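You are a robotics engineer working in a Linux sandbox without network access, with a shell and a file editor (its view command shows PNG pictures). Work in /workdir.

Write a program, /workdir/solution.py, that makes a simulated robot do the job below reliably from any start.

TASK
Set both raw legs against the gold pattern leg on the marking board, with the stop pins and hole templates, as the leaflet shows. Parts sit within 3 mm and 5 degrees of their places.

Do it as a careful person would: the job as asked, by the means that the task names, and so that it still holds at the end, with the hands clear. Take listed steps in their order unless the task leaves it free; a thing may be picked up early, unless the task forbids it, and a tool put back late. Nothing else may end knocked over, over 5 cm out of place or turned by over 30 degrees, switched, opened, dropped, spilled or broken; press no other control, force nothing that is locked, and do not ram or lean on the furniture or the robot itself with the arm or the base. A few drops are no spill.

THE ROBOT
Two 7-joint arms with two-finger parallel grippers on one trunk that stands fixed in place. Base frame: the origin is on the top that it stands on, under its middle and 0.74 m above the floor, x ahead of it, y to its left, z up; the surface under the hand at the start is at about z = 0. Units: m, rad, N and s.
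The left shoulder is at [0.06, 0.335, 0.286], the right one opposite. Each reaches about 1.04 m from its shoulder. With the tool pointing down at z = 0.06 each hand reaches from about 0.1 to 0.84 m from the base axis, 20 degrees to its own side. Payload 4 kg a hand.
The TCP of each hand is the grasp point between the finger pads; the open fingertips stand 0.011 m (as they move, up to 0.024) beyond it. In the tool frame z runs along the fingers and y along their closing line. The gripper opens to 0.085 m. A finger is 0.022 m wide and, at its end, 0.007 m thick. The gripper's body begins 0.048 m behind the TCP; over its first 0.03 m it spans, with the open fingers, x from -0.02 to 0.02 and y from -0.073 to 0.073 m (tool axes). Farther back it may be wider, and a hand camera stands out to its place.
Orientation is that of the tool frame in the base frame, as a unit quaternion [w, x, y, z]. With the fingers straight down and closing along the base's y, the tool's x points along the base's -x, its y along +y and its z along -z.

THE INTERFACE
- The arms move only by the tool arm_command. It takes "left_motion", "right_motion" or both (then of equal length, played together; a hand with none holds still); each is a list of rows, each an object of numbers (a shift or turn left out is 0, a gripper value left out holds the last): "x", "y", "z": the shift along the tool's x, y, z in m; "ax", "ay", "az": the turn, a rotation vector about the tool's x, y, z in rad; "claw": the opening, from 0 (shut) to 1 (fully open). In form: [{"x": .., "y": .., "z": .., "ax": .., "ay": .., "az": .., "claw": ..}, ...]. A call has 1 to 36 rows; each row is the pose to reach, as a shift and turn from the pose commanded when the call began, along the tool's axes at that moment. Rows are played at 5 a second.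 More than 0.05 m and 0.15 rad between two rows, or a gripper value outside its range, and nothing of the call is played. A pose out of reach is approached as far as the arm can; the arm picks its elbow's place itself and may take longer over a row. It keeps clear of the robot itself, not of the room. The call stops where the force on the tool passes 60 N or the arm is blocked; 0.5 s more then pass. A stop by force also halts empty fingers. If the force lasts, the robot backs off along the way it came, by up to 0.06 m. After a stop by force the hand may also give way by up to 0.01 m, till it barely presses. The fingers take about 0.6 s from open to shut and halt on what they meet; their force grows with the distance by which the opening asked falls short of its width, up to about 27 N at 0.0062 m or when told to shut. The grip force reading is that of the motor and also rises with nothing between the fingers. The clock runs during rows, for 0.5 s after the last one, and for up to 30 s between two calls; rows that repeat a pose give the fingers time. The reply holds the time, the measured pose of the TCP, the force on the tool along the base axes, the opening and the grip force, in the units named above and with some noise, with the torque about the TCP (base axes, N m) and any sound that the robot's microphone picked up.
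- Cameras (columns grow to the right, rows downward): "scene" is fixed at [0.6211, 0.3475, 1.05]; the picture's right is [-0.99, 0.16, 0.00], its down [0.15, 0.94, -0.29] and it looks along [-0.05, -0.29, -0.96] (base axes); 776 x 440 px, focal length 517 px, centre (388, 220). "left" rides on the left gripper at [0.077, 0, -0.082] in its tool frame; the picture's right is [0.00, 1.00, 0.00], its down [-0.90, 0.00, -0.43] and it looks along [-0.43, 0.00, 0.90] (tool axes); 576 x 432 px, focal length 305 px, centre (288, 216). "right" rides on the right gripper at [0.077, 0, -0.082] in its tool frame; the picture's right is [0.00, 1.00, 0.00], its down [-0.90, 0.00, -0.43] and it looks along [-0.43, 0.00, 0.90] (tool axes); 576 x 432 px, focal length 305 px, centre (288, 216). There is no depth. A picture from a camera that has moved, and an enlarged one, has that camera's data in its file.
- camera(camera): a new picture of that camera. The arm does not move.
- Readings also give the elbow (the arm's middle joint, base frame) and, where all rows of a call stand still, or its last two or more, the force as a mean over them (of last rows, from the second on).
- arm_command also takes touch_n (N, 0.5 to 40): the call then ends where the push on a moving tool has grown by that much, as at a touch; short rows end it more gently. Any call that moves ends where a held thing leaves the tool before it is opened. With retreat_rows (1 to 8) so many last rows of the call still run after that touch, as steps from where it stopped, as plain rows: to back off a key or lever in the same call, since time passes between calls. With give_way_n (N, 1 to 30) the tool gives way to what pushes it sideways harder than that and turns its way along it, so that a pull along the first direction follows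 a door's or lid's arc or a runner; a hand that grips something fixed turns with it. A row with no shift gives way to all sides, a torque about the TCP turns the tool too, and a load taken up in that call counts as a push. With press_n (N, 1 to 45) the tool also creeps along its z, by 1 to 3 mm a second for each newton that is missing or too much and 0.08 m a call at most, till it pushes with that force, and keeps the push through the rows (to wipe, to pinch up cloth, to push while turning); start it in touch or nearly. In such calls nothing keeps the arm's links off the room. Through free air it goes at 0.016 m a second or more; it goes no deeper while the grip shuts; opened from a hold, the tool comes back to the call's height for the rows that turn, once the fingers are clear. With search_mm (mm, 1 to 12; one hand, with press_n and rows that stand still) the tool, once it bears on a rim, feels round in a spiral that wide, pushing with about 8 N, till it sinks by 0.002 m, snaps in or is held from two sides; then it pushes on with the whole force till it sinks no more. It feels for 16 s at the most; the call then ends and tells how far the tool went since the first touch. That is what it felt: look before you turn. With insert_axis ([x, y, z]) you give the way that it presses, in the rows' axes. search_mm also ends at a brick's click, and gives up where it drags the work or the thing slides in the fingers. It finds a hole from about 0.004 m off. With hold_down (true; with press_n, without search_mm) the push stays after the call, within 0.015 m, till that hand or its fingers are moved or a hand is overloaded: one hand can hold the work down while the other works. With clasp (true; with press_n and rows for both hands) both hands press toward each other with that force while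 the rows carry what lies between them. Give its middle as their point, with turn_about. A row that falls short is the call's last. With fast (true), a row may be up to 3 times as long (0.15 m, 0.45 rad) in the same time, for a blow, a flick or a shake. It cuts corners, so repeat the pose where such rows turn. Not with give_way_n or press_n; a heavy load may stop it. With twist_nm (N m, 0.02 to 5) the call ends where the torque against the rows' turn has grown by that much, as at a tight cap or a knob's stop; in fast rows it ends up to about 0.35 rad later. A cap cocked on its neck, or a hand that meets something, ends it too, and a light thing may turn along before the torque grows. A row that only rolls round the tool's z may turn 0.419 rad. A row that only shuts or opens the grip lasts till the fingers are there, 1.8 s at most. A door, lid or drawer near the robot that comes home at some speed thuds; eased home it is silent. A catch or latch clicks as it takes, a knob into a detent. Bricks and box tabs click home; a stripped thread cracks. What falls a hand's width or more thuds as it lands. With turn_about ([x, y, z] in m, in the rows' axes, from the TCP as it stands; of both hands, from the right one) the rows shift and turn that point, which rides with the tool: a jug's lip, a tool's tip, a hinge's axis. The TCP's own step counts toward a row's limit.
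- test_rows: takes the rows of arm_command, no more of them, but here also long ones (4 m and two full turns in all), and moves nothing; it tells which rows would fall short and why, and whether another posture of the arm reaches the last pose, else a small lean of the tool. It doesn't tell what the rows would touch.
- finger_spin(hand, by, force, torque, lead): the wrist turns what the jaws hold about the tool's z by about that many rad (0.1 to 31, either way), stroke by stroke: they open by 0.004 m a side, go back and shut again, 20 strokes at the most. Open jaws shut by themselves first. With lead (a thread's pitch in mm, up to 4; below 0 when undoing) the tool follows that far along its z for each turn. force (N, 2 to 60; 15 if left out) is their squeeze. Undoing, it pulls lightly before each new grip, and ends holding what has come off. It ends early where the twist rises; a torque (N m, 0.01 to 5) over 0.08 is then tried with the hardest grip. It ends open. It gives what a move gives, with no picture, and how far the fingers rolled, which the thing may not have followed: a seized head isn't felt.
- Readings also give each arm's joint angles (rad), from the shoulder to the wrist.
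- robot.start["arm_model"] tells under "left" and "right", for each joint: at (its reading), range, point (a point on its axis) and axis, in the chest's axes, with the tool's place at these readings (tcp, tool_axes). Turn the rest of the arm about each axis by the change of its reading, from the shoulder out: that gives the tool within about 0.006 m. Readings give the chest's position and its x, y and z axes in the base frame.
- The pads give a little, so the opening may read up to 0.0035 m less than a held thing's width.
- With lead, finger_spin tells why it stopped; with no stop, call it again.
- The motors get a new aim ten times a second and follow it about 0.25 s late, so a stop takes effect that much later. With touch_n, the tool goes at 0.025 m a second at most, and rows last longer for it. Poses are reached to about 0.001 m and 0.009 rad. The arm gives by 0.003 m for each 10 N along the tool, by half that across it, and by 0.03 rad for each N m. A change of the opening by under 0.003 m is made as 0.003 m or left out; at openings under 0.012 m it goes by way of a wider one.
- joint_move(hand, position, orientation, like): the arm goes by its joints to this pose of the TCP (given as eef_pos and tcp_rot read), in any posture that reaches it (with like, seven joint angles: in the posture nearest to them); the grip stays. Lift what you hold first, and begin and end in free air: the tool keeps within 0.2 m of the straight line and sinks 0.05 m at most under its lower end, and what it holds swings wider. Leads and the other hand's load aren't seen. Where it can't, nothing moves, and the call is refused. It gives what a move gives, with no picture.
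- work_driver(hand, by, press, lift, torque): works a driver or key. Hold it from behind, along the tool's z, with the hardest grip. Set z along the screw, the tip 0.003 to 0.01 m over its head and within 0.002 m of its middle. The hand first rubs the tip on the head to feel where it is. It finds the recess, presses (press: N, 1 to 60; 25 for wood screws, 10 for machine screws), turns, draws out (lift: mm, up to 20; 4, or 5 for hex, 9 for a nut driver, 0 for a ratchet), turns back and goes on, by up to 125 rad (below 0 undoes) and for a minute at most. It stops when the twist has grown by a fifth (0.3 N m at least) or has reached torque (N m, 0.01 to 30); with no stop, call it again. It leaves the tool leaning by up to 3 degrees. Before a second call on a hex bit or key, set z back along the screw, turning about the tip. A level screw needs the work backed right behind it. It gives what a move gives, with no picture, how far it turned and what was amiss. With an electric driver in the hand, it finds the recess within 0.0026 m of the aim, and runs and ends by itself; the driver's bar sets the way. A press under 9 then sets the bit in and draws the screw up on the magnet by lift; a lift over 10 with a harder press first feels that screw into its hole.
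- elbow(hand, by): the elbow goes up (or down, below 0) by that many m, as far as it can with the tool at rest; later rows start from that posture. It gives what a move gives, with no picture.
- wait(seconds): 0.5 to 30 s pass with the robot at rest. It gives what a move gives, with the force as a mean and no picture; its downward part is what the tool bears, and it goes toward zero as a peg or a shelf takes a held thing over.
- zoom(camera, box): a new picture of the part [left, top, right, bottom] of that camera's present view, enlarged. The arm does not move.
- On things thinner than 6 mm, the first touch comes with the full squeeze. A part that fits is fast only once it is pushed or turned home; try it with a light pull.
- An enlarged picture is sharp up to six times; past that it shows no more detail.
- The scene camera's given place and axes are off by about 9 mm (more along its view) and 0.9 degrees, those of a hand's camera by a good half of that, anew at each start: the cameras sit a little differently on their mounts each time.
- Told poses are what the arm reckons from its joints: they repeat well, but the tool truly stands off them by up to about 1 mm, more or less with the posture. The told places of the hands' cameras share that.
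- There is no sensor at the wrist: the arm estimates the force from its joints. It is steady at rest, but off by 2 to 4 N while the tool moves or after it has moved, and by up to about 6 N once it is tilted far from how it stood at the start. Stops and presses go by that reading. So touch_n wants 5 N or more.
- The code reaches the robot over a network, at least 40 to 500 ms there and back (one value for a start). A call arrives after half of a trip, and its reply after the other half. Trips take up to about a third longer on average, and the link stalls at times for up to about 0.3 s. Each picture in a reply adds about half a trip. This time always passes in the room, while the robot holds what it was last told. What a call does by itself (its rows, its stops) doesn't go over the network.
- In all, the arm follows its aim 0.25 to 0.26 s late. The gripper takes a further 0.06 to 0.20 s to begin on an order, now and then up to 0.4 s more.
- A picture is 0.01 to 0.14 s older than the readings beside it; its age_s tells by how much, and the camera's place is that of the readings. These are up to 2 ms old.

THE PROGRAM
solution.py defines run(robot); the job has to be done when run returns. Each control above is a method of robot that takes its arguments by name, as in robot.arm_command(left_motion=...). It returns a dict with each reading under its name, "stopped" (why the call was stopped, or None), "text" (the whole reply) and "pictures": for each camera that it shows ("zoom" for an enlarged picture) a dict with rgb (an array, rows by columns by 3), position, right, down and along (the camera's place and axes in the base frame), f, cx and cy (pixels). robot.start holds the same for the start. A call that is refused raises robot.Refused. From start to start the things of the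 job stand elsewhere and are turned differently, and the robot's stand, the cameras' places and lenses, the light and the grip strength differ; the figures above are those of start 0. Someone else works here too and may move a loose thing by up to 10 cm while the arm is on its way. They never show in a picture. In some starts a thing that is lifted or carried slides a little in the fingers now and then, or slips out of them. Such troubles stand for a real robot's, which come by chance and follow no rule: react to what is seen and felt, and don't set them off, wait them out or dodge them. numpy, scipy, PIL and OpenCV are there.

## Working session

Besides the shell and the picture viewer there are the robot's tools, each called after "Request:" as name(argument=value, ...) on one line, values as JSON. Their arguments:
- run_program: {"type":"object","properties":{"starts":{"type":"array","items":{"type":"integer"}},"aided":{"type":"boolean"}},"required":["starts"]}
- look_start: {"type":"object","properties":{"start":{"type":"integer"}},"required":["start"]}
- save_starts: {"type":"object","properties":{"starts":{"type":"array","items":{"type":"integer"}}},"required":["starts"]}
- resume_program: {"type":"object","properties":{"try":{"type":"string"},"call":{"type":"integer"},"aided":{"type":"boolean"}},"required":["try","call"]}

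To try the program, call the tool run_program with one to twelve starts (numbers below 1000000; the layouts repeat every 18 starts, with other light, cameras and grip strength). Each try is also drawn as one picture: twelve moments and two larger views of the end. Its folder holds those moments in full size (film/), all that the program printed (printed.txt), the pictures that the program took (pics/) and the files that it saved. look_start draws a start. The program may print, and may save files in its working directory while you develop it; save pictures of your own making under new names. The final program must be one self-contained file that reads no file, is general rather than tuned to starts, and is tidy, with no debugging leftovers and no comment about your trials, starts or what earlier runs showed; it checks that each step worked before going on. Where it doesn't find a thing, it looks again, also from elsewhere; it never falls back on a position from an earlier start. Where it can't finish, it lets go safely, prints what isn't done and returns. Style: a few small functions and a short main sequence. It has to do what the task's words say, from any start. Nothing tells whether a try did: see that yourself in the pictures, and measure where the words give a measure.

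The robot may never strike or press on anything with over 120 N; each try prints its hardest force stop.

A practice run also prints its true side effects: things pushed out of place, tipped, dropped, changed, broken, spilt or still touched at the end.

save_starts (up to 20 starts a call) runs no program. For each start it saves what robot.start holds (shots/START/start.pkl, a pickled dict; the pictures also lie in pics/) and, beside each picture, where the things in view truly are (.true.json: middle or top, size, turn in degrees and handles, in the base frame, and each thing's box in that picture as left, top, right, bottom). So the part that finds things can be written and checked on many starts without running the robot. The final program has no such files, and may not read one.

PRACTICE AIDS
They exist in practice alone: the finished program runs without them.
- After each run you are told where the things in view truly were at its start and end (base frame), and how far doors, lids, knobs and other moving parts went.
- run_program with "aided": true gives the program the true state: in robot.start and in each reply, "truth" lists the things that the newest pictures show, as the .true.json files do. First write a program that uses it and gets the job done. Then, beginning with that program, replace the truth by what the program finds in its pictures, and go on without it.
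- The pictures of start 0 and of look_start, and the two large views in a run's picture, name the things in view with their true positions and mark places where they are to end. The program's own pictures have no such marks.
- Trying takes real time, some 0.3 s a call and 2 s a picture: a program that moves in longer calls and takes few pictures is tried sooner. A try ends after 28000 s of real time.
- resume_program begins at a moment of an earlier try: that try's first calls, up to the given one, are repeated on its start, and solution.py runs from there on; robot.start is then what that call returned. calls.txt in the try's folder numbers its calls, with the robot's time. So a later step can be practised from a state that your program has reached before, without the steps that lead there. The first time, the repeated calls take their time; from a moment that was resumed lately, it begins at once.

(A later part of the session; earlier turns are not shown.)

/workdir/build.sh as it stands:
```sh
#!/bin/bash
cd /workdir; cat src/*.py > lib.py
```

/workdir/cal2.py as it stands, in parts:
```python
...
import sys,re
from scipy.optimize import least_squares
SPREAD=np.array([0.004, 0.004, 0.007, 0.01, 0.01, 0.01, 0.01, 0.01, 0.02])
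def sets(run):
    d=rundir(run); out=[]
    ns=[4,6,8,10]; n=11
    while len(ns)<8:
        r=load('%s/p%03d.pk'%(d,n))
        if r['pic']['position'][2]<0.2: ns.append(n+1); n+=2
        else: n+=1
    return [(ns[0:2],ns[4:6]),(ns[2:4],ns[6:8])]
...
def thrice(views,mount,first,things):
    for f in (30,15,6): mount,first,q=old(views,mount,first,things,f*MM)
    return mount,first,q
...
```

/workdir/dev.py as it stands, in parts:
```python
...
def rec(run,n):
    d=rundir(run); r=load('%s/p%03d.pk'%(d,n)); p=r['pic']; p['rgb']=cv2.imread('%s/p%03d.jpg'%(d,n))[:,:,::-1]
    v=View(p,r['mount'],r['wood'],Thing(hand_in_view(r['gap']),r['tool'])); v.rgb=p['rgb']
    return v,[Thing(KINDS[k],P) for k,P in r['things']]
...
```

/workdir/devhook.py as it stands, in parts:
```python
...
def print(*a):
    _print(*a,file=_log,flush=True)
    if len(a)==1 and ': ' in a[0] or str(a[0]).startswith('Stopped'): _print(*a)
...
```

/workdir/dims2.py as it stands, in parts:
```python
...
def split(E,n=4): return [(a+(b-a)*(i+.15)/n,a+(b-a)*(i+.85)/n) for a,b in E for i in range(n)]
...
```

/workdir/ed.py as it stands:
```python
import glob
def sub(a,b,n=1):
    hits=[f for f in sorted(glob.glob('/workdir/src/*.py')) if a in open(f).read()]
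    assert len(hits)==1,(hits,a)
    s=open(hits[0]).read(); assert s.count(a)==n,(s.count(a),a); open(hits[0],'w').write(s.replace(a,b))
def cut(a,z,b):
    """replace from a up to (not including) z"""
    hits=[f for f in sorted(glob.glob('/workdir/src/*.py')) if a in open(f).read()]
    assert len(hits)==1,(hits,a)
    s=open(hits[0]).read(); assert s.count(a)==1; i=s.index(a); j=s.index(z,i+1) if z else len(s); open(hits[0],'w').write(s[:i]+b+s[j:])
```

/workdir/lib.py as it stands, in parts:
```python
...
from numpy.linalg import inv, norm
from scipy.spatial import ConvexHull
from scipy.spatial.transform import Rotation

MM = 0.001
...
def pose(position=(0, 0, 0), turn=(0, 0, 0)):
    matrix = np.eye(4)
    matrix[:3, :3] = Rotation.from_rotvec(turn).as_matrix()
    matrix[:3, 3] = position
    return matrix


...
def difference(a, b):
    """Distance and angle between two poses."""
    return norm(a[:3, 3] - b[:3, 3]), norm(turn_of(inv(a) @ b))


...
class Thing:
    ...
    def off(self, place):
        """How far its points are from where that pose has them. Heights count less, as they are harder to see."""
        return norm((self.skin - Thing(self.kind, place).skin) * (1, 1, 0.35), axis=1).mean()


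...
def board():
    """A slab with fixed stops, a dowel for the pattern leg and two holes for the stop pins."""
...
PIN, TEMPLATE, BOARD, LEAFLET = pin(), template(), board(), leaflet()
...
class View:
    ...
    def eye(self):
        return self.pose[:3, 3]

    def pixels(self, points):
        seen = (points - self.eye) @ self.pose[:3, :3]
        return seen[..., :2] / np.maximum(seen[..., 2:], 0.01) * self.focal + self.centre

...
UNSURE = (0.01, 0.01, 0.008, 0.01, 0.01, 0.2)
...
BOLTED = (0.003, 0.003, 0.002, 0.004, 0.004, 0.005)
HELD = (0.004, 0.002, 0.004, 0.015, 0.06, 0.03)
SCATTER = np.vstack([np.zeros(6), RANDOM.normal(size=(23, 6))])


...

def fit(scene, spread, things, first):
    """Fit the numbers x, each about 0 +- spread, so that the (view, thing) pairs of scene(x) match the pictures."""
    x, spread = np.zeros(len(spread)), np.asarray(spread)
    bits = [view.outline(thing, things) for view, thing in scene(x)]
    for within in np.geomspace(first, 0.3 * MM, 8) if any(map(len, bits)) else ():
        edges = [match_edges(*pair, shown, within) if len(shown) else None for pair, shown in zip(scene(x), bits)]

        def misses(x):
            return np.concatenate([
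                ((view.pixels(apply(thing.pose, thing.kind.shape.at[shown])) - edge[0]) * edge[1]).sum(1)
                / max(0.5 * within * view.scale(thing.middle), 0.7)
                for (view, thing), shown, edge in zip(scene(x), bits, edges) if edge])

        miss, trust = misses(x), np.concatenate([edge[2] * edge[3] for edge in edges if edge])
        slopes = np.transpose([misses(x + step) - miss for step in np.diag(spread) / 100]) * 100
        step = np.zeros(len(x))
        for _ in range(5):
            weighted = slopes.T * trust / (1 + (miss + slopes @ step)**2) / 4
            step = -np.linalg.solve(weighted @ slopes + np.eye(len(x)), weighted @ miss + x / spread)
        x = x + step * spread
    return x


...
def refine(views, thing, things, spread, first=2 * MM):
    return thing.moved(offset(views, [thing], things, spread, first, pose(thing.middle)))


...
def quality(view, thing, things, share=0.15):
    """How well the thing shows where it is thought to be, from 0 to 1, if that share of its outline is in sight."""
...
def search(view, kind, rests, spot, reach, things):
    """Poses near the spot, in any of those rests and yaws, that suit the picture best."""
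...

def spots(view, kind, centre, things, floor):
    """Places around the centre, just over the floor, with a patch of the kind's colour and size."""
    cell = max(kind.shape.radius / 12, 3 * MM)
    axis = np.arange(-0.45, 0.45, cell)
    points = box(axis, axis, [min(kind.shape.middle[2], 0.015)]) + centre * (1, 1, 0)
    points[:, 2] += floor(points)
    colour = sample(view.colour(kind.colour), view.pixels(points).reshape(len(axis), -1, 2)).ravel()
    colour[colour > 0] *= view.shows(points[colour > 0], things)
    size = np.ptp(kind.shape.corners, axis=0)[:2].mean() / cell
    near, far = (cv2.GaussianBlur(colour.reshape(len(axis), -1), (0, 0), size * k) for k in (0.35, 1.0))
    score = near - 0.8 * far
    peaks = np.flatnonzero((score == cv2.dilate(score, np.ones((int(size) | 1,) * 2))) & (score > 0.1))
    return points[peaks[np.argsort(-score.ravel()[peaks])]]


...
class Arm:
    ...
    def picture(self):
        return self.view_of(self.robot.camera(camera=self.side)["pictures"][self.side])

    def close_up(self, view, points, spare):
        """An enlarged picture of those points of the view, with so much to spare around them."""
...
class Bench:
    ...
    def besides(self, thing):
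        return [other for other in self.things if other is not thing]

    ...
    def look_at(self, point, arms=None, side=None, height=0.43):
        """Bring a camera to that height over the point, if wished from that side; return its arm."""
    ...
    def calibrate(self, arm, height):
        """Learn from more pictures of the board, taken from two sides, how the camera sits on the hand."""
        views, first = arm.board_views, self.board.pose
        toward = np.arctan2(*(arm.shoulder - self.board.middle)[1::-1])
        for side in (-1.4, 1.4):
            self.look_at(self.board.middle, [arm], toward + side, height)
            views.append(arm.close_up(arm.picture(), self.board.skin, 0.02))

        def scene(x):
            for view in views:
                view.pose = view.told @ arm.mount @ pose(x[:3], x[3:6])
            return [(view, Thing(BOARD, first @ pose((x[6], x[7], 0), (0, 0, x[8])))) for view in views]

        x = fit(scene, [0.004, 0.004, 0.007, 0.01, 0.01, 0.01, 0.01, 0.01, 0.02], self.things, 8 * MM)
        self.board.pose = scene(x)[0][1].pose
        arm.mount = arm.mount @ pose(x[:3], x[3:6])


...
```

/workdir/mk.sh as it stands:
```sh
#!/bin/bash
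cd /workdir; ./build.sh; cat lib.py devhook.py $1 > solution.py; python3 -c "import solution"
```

```bash
cd /workdir && cat > e2.py <<'EOF'
from ed import sub,cut
sub('from scipy.spatial import ConvexHull\n','from scipy.optimize import least_squares\nfrom scipy.spatial import ConvexHull\n')
sub('''def fit(scene, spread, things, first):
''','''def fit(scene, spread, things, first, guess=0.0):
''')
sub('''    x, spread = np.zeros(len(spread)), np.asarray(spread)
''','''    x, spread = np.zeros(len(spread)) + guess, np.asarray(spread)
''')
sub('''HELD = (0.004, 0.002, 0.004, 0.015, 0.06, 0.03)
''','''HELD = (0.004, 0.002, 0.004, 0.015, 0.06, 0.03)
MOUNTED = (0.004, 0.004, 0.007, 0.01, 0.01, 0.01)
''')
sub('''def spots(view, kind, centre, things, floor):
''','''def rough_fit(scene, spread, things):
    """Like fit, but by a search for each thing in its picture, which finds it from farther off."""
    def pixels_found(view, known):
        candidates, step = search(view, known.kind, known.kind.rests, known.middle, 0.04, things)
        found = max((refine([view], thing, things, UNSURE, step) for thing in candidates), default=known,
                    key=lambda thing: quality(view, thing, things) - difference(thing.pose, known.pose)[1])
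        return view.pixels(found.skin)

    def misses(shares):
        expected = np.array([view.pixels(thing.skin) for view, thing in scene(shares * spread)])
        return np.r_[(expected - seen).ravel() / 10, shares]

    seen = np.array([pixels_found(*pair) for pair in scene(np.zeros(len(spread)))])
    return least_squares(misses, np.zeros(len(spread))).x * spread


def fit_mount(views, mount, board, things):
    """How the camera sits on its hand and where the board is, from pictures of the board."""
    def scene(x):
        for view in views:
            view.pose = view.told @ mount @ pose(x[:3], x[3:6])
        return [(view, Thing(BOARD, board.pose @ pose((x[6], x[7], 0), (0, 0, x[8])))) for view in views]

    spread = (*MOUNTED, 0.01, 0.01, 0.02)
    guess = rough_fit(scene, spread, things) if np.allclose(mount, np.eye(4)) else 0.0
    x = fit(scene, spread, things, 6 * MM, guess)
    return mount @ pose(x[:3], x[3:6]), scene(x)[0][1].pose


def spots(view, kind, centre, things, floor):
''')
cut('''        views, first = arm.board_views, self.board.pose
''',None,'''        toward = np.arctan2(*(arm.shoulder - self.board.middle)[1::-1])
        for side in (-1.4, 1.4):
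            self.look_at(self.board.middle, [arm], toward + side, height)
            arm.board_views.append(arm.close_up(arm.picture(), self.board.skin, 0.02))
        arm.mount, self.board.pose = fit_mount(arm.board_views, arm.mount, self.board, self.besides(self.board))
''')
EOF
python3 e2.py && ./build.sh && cat > cal4.py <<'EOF'
from cal2 import *
rng=np.random.default_rng(2)
runs=sorted(x.split('/')[1] for x in glob.glob('runs/028_*')+glob.glob('runs/029_*')+glob.glob('runs/031_*'))[int(sys.argv[1])::2]
nb=lambda T:[t for t in T if t.kind is not BOARD]
for run in runs:
    for far,near in sets(run):
        V=[rec(run,n) for n in far+near]; views=[v for v,_ in V]; things=V[0][1]; first=[t for t in things if t.kind is BOARD][0].pose
        told=[v.told.copy() for v in views]
        m0,b0,_=thrice(views[:2],np.eye(4),first,things); m0,b0,q0=thrice(views,m0,b0,V[2][1])
        line='%s %s b %s |'%(run,(m0[:3,3]*1000).round(1),(b0[:2,3]*1000).round(1))
        errs=[np.linalg.inv(m0)]+[pose(rng.normal(size=3)*(.006,.006,.01),rng.normal(size=3)*.012) for _ in range(5)]
        e=[];e2=[]
        for k,err in enumerate(errs):
            for v,t in zip(views,told): v.told=t@m0@err
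            f=b0@pose(np.r_[rng.normal(size=2)*0.009,0]) if k else first
            m,b=fit_mount(views[:2],np.eye(4),Thing(BOARD,f),nb(things))
            e.append(norm((err@m)[:2,3])*1000)
            m,b=fit_mount(views,m,Thing(BOARD,b@pose(np.r_[rng.normal(size=2)*0.0015,0])),nb(V[2][1])); e2.append(norm((err@m)[:3,3])*1000)
        print(line,' '.join('%.0f'%x for x in e),'|',' '.join('%.1f'%x for x in e2),flush=True)
EOF
(OMP_NUM_THREADS=1 timeout 570 python3 cal4.py 0 > c0.txt &  OMP_NUM_THREADS=1 timeout 570 python3 cal4.py 1 > c1.txt; wait); cat c0.txt c1.txt
```

```text
028_start36 [-2.   1.3 11.2] b [554.3   3.9] | 1 2 3 3 1 3 | 0.1 0.1 0.1 0.1 0.1 0.1
028_start36 [-4.8 -1.1  2.4] b [555.6   5.7] | 1 2 1 1 1 2 | 0.1 0.1 0.1 0.1 0.1 0.1
028_start41 [-2.5 -2.6  1.5] b [504.7 -45.7] | 2 4 1 3 2 5 | 0.0 0.0 0.0 0.0 0.0 0.0
028_start41 [ 3.6  3.2 -9.7] b [505.3 -45.2] | 2 2 3 0 5 4 | 0.1 0.0 0.1 0.0 0.1 0.1
028_start45 [-2.2 -0.8 14.5] b [343.7   4.3] | 1 1 3 2 3 4 | 0.1 0.1 0.1 0.1 0.1 0.1
028_start45 [ 1.3  1.7 -0.5] b [345.1   2.5] | 1 1 1 2 2 1 | 0.0 0.1 0.0 0.1 0.1 0.0
028_start48 [ 3.6  0.3 -7.5] b [343.6   5. ] | 1 1 3 1 1 4 | 0.0 0.0 0.0 0.1 0.0 0.0
028_start48 [-2.5  2.9 -7.4] b [344.2   3.5] | 2 3 1 2 1 1 | 0.1 0.1 0.0 0.0 0.0 0.1
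028_start51 [ 1.4 -0.2  4.8] b [ 343.8 -244.3] | 1 1 1 3 4 2 | 0.1 0.1 0.1 0.1 0.2 0.1
028_start51 [ 1.2  3.2 -9.2] b [ 343.8 -246.5] | 1 4 3 1 1 1 | 0.1 0.2 0.0 0.1 0.1 0.1
029_start54 [ 0.6 -0.6  0.9] b [554.4   4.4] | 3 0 1 6 3 2 | 0.0 0.1 0.1 0.1 0.0 0.1
029_start54 [ 3.3 -2.9  5.2] b [555.6   3.6] | 2 2 1 2 1 3 | 0.1 0.1 0.1 0.0 0.1 0.0
029_start56 [-0.5  0.2  7.3] b [ 294.8 -194.7] | 1 3 1 3 2 2 | 0.0 0.0 0.0 0.0 0.0 0.0
029_start56 [-0.3  4.6 -4.9] b [ 294.4 -196.3] | 1 1 4 1 1 2 | 0.2 0.1 0.2 0.2 0.1 0.2
029_start59 [-2.3  0.7  0.6] b [504.7 -44.6] | 4 2 3 3 4 3 | 1.0 1.0 1.0 1.0 1.0 1.0
029_start59 [ 1.2 -2.3 -3. ] b [503.3 -42.9] | 1 3 2 2 1 3 | 0.1 0.1 0.0 0.1 0.0 0.1
029_start62 [ 1.4 -1.9 -2.5] b [344.6 -45.9] | 1 3 1 2 2 2 | 0.0 0.0 0.0 0.0 0.0 0.0
029_start62 [-1.4  0.8 -7.4] b [346.5 -44.9] | 1 7 1 3 2 1 | 0.0 0.0 0.0 0.1 0.1 0.1
029_start65 [ 4.3 -1.2  6.5] b [ 294.2 -245.6] | 1 6 7 2 3 1 | 0.2 0.0 0.0 0.1 0.0 0.1
029_start65 [3.  1.  4.1] b [ 295.5 -246.4] | 1 2 1 2 1 1 | 0.1 0.1 0.1 0.0 0.1 0.1
029_start70 [2.9 3.7 5.6] b [343.  -95.6] | 1 3 2 1 2 1 | 0.0 0.0 0.0 0.1 0.1 0.0
029_start70 [-1.1 -2.5 -2.3] b [344.7 -96.6] | 1 3 2 2 3 2 | 0.1 0.1 0.1 0.1 0.1 0.1
031_start80 [-5.7 -5.  -3. ] b [345.5 -47.9] | 2 4 1 3 1 2 | 0.2 0.1 0.1 0.3 0.1 0.3
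031_start80 [-2.3  4.1  3.1] b [346.3 -46. ] | 2 1 3 1 1 3 | 1.0 0.9 0.9 0.9 0.9 1.0
028_start40 [ 2.8  0.7 -5. ] b [ 344.  -144.5] | 2 5 2 2 0 2 | 0.1 0.1 0.1 0.1 0.0 0.2
028_start40 [4.8 0.8 1.9] b [ 343.9 -145.9] | 1 3 0 6 2 3 | 0.1 0.1 0.1 0.1 0.1 0.1
028_start42 [-1.9  0.4 10.5] b [ 295.4 -148.4] | 1 3 1 2 1 4 | 0.2 0.4 0.2 0.1 0.7 0.4
028_start42 [ -0.8   0.6 -11.2] b [ 296.  -144.1] | 1 2 2 1 5 3 | 0.1 0.1 0.1 0.1 0.1 0.1
028_start47 [-0.5 -2.6  2.3] b [ 294.4 -244.8] | 2 2 3 4 2 6 | 0.1 0.0 0.2 0.0 0.0 0.1
028_start47 [4.  1.4 4.7] b [ 294.  -246.2] | 1 1 1 2 2 1 | 0.0 0.0 0.1 0.0 0.1 0.1
028_start50 [-4.2 -6.5 -2.3] b [ 345.4 -146.5] | 3 1 3 1 0 4 | 0.1 0.1 0.2 0.1 0.1 0.2
028_start50 [-0.2  3.2 -8.1] b [ 345.3 -145. ] | 0 1 1 1 0 1 | 1.1 1.1 1.0 0.9 1.1 1.0
028_start52 [ 0.2 -1.1 -1.6] b [344.5 -95.2] | 1 2 1 4 5 3 | 0.0 0.0 0.0 0.0 0.1 0.0
028_start52 [0.5 0.7 8.4] b [344.3 -96.4] | 1 4 2 1 1 1 | 0.1 0.2 0.0 0.1 0.1 0.1
029_start55 [ 2.6 -0.  -8.7] b [345.5   5. ] | 1 1 0 5 1 2 | 0.1 0.1 0.1 0.1 0.1 0.1
029_start55 [ 3.1 -2.9  3. ] b [343.3   5.5] | 2 3 1 1 1 2 | 0.2 0.1 0.2 0.2 0.2 0.2
029_start57 [ 1.9  2.2 -6.3] b [344.9 -95.5] | 0 4 0 3 3 2 | 0.2 0.2 0.3 0.2 0.2 0.2
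029_start57 [-0.4 -2.   7.7] b [346.1 -95.1] | 1 1 4 1 1 1 | 0.0 0.0 0.0 0.1 0.0 0.0
029_start61 [-0.5  2.4  2.1] b [293.8 -46.6] | 1 1 1 2 4 3 | 0.3 0.3 0.3 0.2 0.4 0.3
029_start61 [7.1 3.7 8.4] b [295.6 -45.9] | 2 2 1 3 1 3 | 0.1 0.1 0.1 0.1 0.0 0.1
029_start64 [-2.8 -1.9  2.7] b [345.3 104.1] | 1 3 1 3 3 3 | 0.1 0.1 0.1 0.2 0.0 0.0
029_start64 [-1.2 -4.6  9.8] b [346.5 105.3] | 3 2 3 5 4 3 | 0.1 0.0 0.0 0.2 0.1 0.1
029_start67 [ -0.9   3.5 -11.3] b [ 344.  -196.2] | 3 5 6 2 4 1 | 0.0 0.1 0.1 0.1 0.1 0.1
029_start67 [6.9 3.6 1. ] b [ 346.4 -196.7] | 0 2 2 1 3 2 | 0.3 0.1 0.2 0.6 0.1 0.2
029_start71 [-3.4 -3.1  2.1] b [ 343.3 -194.6] | 2 3 2 1 3 1 | 0.0 0.0 0.1 0.0 0.1 0.0
029_start71 [-0.1  5.4 -3.5] b [ 343.6 -196.1] | 1 3 1 5 2 4 | 0.1 0.2 0.1 0.1 0.2 0.1
```

```bash
cd /workdir && awk 'length > 120 {print FILENAME": "FNR": "length}' src/*.py; ./mk.sh none.py && echo built
```

```text
built
```

Request:
run_program(starts=[80,84,85,86,87,88,89,90,95,92,101,96], aided=true)

```text
start 80: the program ran to its end; ended at 719 s after 407 calls; force stops 0; side effects: none; picture: runs/032_start80/film.png
truly, at the start (base frame, m): gold pattern leg middle [0.5, -0.335, 0.089], turned -104.0 degrees; raw leg middle [0.35, 0.182, 0.089], turned -41.0 degrees; stop pin middle [0.345, -0.201, 0.028], turned 133.0 degrees; hole template middle [0.307, -0.408, 0.011], turned 52.0 degrees; raw leg middle [0.458, 0.403, 0.089], turned -23.0 degrees; stop pin middle [0.373, -0.245, 0.028], turned 178.0 degrees; hole template middle [0.354, -0.299, 0.011], turned 58.0 degrees; pin block middle [0.28, -0.28, 0.011], turned -90.0 degrees; leaflet middle [0.635, -0.028, 0.133], turned -94.0 degrees
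truly, at the end (base frame, m): gold pattern leg middle [0.3, -0.091, 0.105], turned -180.0 degrees; raw leg middle [0.299, 0.007, 0.105], turned 90.0 degrees; stop pin middle [0.357, 0.035, 0.03], turned 141.0 degrees; hole template middle [0.349, -0.127, 0.033], turned 90.0 degrees; raw leg middle [0.397, -0.09, 0.105], turned -90.0 degrees; stop pin middle [0.425, -0.034, 0.03], turned -179.0 degrees; hole template middle [0.263, -0.042, 0.033], turned -180.0 degrees

start 84: the program ran to its end; ended at 1160 s after 572 calls; force stops 0; side effects: none; picture: runs/032_start84/film.png
truly, at the start (base frame, m): gold pattern leg middle [0.418, -0.201, 0.089], turned -141.0 degrees; raw leg middle [0.481, 0.199, 0.089], turned -111.0 degrees; stop pin middle [0.188, -0.077, 0.028], turned 83.0 degrees; hole template middle [0.131, -0.29, 0.011], turned 10.0 degrees; raw leg middle [0.306, 0.43, 0.089], turned 14.0 degrees; stop pin middle [0.122, -0.169, 0.028], turned -2.0 degrees; hole template middle [0.361, -0.357, 0.011], turned 124.0 degrees; pin block middle [0.28, -0.23, 0.011], turned -90.0 degrees; leaflet middle [0.659, 0.03, 0.133], turned -90.0 degrees
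truly, at the end (base frame, m): gold pattern leg middle [0.3, -0.041, 0.105], turned 180.0 degrees; raw leg middle [0.301, 0.056, 0.105], turned 90.0 degrees; stop pin middle [0.357, 0.085, 0.03], turned 85.0 degrees; hole template middle [0.349, -0.078, 0.033], turned 90.0 degrees; raw leg middle [0.397, -0.04, 0.105], turned -90.0 degrees; stop pin middle [0.425, 0.017, 0.03], turned 0.0 degrees; hole template middle [0.264, 0.008, 0.033], turned 178.0 degrees

start 85: the program ran to its end; ended at 1511 s after 847 calls; force stops 0; side effects: none; picture: runs/032_start85/film.png
truly, at the start (base frame, m): gold pattern leg middle [0.445, -0.395, 0.089], turned -18.0 degrees; raw leg middle [0.455, 0.021, 0.089], turned -70.0 degrees; stop pin middle [0.305, -0.35, 0.028], turned 76.0 degrees; hole template middle [0.337, -0.535, 0.011], turned -46.0 degrees; raw leg middle [0.273, 0.063, 0.089], turned -176.0 degrees; stop pin middle [0.331, -0.406, 0.028], turned -11.0 degrees; hole template middle [0.515, -0.491, 0.011], turned 75.0 degrees; leaflet middle [0.643, -0.078, 0.133], turned -89.0 degrees; pin block middle [0.28, -0.43, 0.011], turned -90.0 degrees
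truly, at the end (base frame, m): gold pattern leg middle [0.3, -0.24, 0.105], turned -179.0 degrees; raw leg middle [0.299, -0.143, 0.105], turned 90.0 degrees; stop pin middle [0.357, -0.115, 0.03], turned 46.0 degrees; hole template middle [0.349, -0.275, 0.033], turned 90.0 degrees; raw leg middle [0.397, -0.241, 0.105], turned -90.0 degrees; stop pin middle [0.425, -0.184, 0.03], turned -5.0 degrees; hole template middle [0.263, -0.192, 0.033], turned -179.0 degrees
Trying again: the raw leg is not where it was
Trying again: the raw leg slipped out of the fingers
Trying again: the raw leg slipped out of the fingers
Trying again: the fingers missed the raw leg
Trying again: the hole template slipped out of the fingers
Trying again: the hole template slipped out of the fingers
Trying again: the arm did not get there

start 86: the program ran to its end; ended at 1025 s after 582 calls; force stops 0; side effects: none; picture: runs/032_start86/film.png
truly, at the start (base frame, m): gold pattern leg middle [0.453, -0.379, 0.089], turned 125.0 degrees; raw leg middle [0.443, 0.087, 0.089], turned -170.0 degrees; stop pin middle [0.277, -0.337, 0.028], turned 119.0 degrees; hole template middle [0.355, -0.564, 0.011], turned -70.0 degrees; raw leg middle [0.42, 0.258, 0.089], turned -115.0 degrees; stop pin middle [0.172, -0.39, 0.036], turned -104.0 degrees; hole template middle [0.243, -0.398, 0.011], turned 5.0 degrees; leaflet middle [0.659, -0.127, 0.133], turned -89.0 degrees
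truly, at the end (base frame, m): gold pattern leg middle [0.3, -0.19, 0.105], turned -180.0 degrees; raw leg middle [0.299, -0.094, 0.105], turned 91.0 degrees; stop pin middle [0.357, -0.065, 0.03], turned 123.0 degrees; hole template middle [0.348, -0.227, 0.033], turned 90.0 degrees; raw leg middle [0.397, -0.19, 0.105], turned -90.0 degrees; stop pin middle [0.425, -0.134, 0.03], turned -99.0 degrees; hole template middle [0.264, -0.142, 0.033], turned -180.0 degrees
Trying again: no stop pin can be brought to its place

start 87: the program ran to its end; ended at 2441 s after 1278 calls; force stops 0; side effects: none; picture: runs/032_start87/film.png
truly, at the start (base frame, m): gold pattern leg middle [0.397, -0.445, 0.089], turned 100.0 degrees; raw leg middle [0.341, 0.022, 0.089], turned 78.0 degrees; stop pin middle [0.192, -0.306, 0.008], turned 175.0 degrees; hole template middle [0.466, -0.537, 0.011], turned 124.0 degrees; raw leg middle [0.418, 0.194, 0.089], turned 72.0 degrees; stop pin middle [0.243, -0.436, 0.028], turned -98.0 degrees; hole template middle [0.467, -0.641, 0.011], turned -112.0 degrees; leaflet middle [0.596, -0.242, 0.133], turned -90.0 degrees
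truly, at the end (base frame, m): gold pattern leg middle [0.3, -0.29, 0.105], turned 179.0 degrees; raw leg middle [0.397, -0.291, 0.105], turned -90.0 degrees; stop pin middle [0.425, -0.233, 0.03], turned 163.0 degrees; hole template middle [0.264, -0.242, 0.033], turned -180.0 degrees; raw leg middle [0.299, -0.193, 0.105], turned 90.0 degrees; stop pin middle [0.357, -0.165, 0.03], turned -105.0 degrees; hole template middle [0.348, -0.327, 0.033], turned 89.0 degrees
Trying again: the raw leg slipped out of the fingers
Trying again: the arm did not get there
Trying again: the gold pattern leg does not sit in the fingers as it should
Trying again: the left raw leg does not sit in the fingers as it should
Trying again: the raw leg is not where it was
Trying again: the hole template slipped out of the fingers
Trying again: the hole template slipped out of the fingers

start 88: the program ran to its end; ended at 977 s after 561 calls; force stops 0; side effects: none; picture: runs/032_start88/film.png
truly, at the start (base frame, m): gold pattern leg middle [0.446, -0.352, 0.089], turned 157.0 degrees; raw leg middle [0.344, 0.11, 0.089], turned -106.0 degrees; stop pin middle [0.342, -0.318, 0.028], turned -93.0 degrees; hole template middle [0.416, -0.493, 0.011], turned 44.0 degrees; raw leg middle [0.307, 0.303, 0.089], turned 127.0 degrees; stop pin middle [0.222, -0.233, 0.008], turned -77.0 degrees; hole template middle [0.315, -0.569, 0.011], turned 153.0 degrees; leaflet middle [0.653, -0.087, 0.133], turned -91.0 degrees
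truly, at the end (base frame, m): gold pattern leg middle [0.3, -0.14, 0.105], turned -180.0 degrees; raw leg middle [0.299, -0.044, 0.105], turned 90.0 degrees; stop pin middle [0.357, -0.015, 0.03], turned -100.0 degrees; hole template middle [0.264, -0.092, 0.033], turned 180.0 degrees; raw leg middle [0.397, -0.14, 0.105], turned -90.0 degrees; stop pin middle [0.425, -0.083, 0.03], turned -157.0 degrees; hole template middle [0.348, -0.177, 0.033], turned 91.0 degrees
Trying again: the raw leg slipped out of the fingers

start 89: the program ran to its end; ended at 1155 s after 683 calls; force stops 0; side effects: none; picture: runs/032_start89/film.png
truly, at the start (base frame, m): gold pattern leg middle [0.464, -0.408, 0.089], turned -52.0 degrees; raw leg middle [0.255, 0.007, 0.089], turned -159.0 degrees; stop pin middle [0.367, -0.384, 0.028], turned 104.0 degrees; hole template middle [0.172, -0.563, 0.011], turned 176.0 degrees; raw leg middle [0.445, 0.21, 0.089], turned -16.0 degrees; stop pin middle [0.307, -0.459, 0.008], turned -123.0 degrees; hole template middle [0.48, -0.517, 0.011], turned -27.0 degrees; pin block middle [0.268, -0.408, 0.011], turned -121.0 degrees; leaflet middle [0.656, -0.086, 0.133], turned -93.0 degrees
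truly, at the end (base frame, m): gold pattern leg middle [0.3, -0.24, 0.105], turned -180.0 degrees; raw leg middle [0.299, -0.143, 0.105], turned 90.0 degrees; stop pin middle [0.357, -0.115, 0.03], turned 118.0 degrees; hole template middle [0.349, -0.277, 0.033], turned 90.0 degrees; raw leg middle [0.397, -0.241, 0.105], turned -90.0 degrees; stop pin middle [0.425, -0.183, 0.03], turned 168.0 degrees; hole template middle [0.263, -0.192, 0.033], turned -180.0 degrees
Trying again: the stop pin slipped out of the fingers
Trying again: the hole template slipped out of the fingers
Trying again: the hole template slipped out of the fingers

start 90: the program ran to its end; ended at 1033 s after 593 calls; force stops 0; side effects: none; picture: runs/032_start90/film.png
truly, at the start (base frame, m): gold pattern leg middle [0.347, -0.12, 0.089], turned 76.0 degrees; raw leg middle [0.805, -0.059, 0.089], turned 178.0 degrees; stop pin middle [0.444, 0.151, 0.028], turned -88.0 degrees; hole template middle [0.368, 0.289, 0.011], turned 71.0 degrees; raw leg middle [0.965, -0.093, 0.089], turned -127.0 degrees; stop pin middle [0.332, 0.19, 0.028], turned 48.0 degrees; hole template middle [0.204, 0.074, 0.011], turned -106.0 degrees; leaflet middle [0.59, -0.311, 0.133], turned 178.0 degrees; pin block middle [0.32, 0.07, 0.011], turned -180.0 degrees
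truly, at the end (base frame, m): gold pattern leg middle [0.51, 0.051, 0.105], turned 90.0 degrees; raw leg middle [0.607, 0.051, 0.105], turned 0.0 degrees; stop pin middle [0.635, -0.007, 0.03], turned -74.0 degrees; hole template middle [0.559, 0.087, 0.033], turned 90.0 degrees; raw leg middle [0.51, -0.045, 0.105], turned -180.0 degrees; stop pin middle [0.567, -0.075, 0.03], turned 44.0 degrees; hole template middle [0.474, 0.003, 0.033], turned 0.0 degrees
Trying again: there is no free way
Trying again: the raw leg is not where it was
Trying again: the stop pin slipped out of the fingers

start 95: the program ran to its end; ended at 1018 s after 550 calls; force stops 0; side effects: none; picture: runs/032_start95/film.png
truly, at the start (base frame, m): gold pattern leg middle [0.278, -0.124, 0.089], turned -22.0 degrees; raw leg middle [0.76, 0.017, 0.089], turned -84.0 degrees; stop pin middle [0.468, 0.156, 0.028], turned -106.0 degrees; hole template middle [0.118, -0.045, 0.011], turned -76.0 degrees; raw leg middle [0.887, -0.171, 0.089], turned -132.0 degrees; stop pin middle [0.331, 0.188, 0.028], turned 89.0 degrees; hole template middle [0.146, 0.072, 0.011], turned 147.0 degrees; leaflet middle [0.563, -0.319, 0.133], turned -176.0 degrees; pin block middle [0.27, 0.02, 0.011], turned 180.0 degrees
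truly, at the end (base frame, m): gold pattern leg middle [0.46, 0.0, 0.105], turned 90.0 degrees; raw leg middle [0.557, 0.0, 0.105], turned 0.0 degrees; stop pin middle [0.585, -0.057, 0.03], turned -110.0 degrees; hole template middle [0.424, -0.049, 0.033], turned 0.0 degrees; raw leg middle [0.46, -0.097, 0.105], turned 180.0 degrees; stop pin middle [0.517, -0.125, 0.03], turned 93.0 degrees; hole template middle [0.509, 0.037, 0.033], turned 91.0 degrees

start 92: the program ran to its end; ended at 1148 s after 684 calls; force stops 0; side effects: none; picture: runs/032_start92/film.png
truly, at the start (base frame, m): gold pattern leg middle [0.425, -0.398, 0.089], turned -138.0 degrees; raw leg middle [0.415, -0.005, 0.089], turned -145.0 degrees; stop pin middle [0.18, -0.426, 0.028], turned -127.0 degrees; hole template middle [0.07, -0.443, 0.011], turned 17.0 degrees; raw leg middle [0.265, 0.247, 0.089], turned 74.0 degrees; stop pin middle [0.369, -0.53, 0.028], turned 33.0 degrees; hole template middle [0.416, -0.517, 0.011], turned 36.0 degrees; leaflet middle [0.609, -0.179, 0.133], turned -89.0 degrees; pin block middle [0.23, -0.43, 0.011], turned -90.0 degrees
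truly, at the end (base frame, m): gold pattern leg middle [0.25, -0.241, 0.105], turned 180.0 degrees; raw leg middle [0.251, -0.145, 0.105], turned 90.0 degrees; stop pin middle [0.375, -0.183, 0.03], turned -127.0 degrees; hole template middle [0.298, -0.277, 0.033], turned 90.0 degrees; raw leg middle [0.347, -0.241, 0.105], turned -90.0 degrees; stop pin middle [0.307, -0.115, 0.03], turned 43.0 degrees; hole template middle [0.213, -0.192, 0.033], turned -180.0 degrees
Trying again: the fingers missed the raw leg
Trying again: no stop pin can be brought to its place

start 101: the program ran to its end; ended at 1069 s after 592 calls; force stops 0; side effects: none; picture: runs/032_start101/film.png
truly, at the start (base frame, m): gold pattern leg middle [0.414, -0.449, 0.089], turned 141.0 degrees; raw leg middle [0.295, -0.035, 0.089], turned -95.0 degrees; stop pin middle [0.291, -0.437, 0.028], turned 93.0 degrees; hole template middle [0.053, -0.487, 0.011], turned 114.0 degrees; raw leg middle [0.303, 0.248, 0.089], turned 94.0 degrees; stop pin middle [0.144, -0.362, 0.028], turned 101.0 degrees; hole template middle [0.434, -0.567, 0.011], turned 81.0 degrees; leaflet middle [0.548, -0.13, 0.133], turned -91.0 degrees
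truly, at the end (base frame, m): gold pattern leg middle [0.25, -0.291, 0.105], turned -180.0 degrees; raw leg middle [0.25, -0.194, 0.105], turned 90.0 degrees; stop pin middle [0.307, -0.165, 0.03], turned 76.0 degrees; hole template middle [0.298, -0.327, 0.033], turned 88.0 degrees; raw leg middle [0.346, -0.29, 0.105], turned -90.0 degrees; stop pin middle [0.375, -0.233, 0.03], turned 115.0 degrees; hole template middle [0.214, -0.243, 0.033], turned -180.0 degrees
Trying again: the raw leg is not where it was

start 96: the program ran to its end; ended at 1007 s after 544 calls; force stops 0; side effects: none; picture: runs/032_start96/film.png
truly, at the start (base frame, m): gold pattern leg middle [0.432, -0.35, 0.089], turned -18.0 degrees; raw leg middle [0.177, 0.06, 0.089], turned 14.0 degrees; stop pin middle [0.245, -0.439, 0.028], turned 159.0 degrees; hole template middle [0.191, -0.445, 0.011], turned 170.0 degrees; raw leg middle [0.391, 0.143, 0.089], turned 38.0 degrees; stop pin middle [0.324, -0.441, 0.036], turned -97.0 degrees; hole template middle [0.374, -0.56, 0.011], turned 110.0 degrees; pin block middle [0.327, -0.416, 0.011], turned -97.0 degrees; leaflet middle [0.608, -0.146, 0.133], turned -90.0 degrees
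truly, at the end (base frame, m): gold pattern leg middle [0.25, -0.191, 0.105], turned 180.0 degrees; raw leg middle [0.249, -0.094, 0.105], turned 90.0 degrees; stop pin middle [0.307, -0.065, 0.03], turned 126.0 degrees; hole template middle [0.298, -0.227, 0.033], turned 90.0 degrees; raw leg middle [0.347, -0.191, 0.105], turned -90.0 degrees; stop pin middle [0.375, -0.133, 0.03], turned -96.0 degrees; hole template middle [0.214, -0.142, 0.033], turned -179.0 degrees
```

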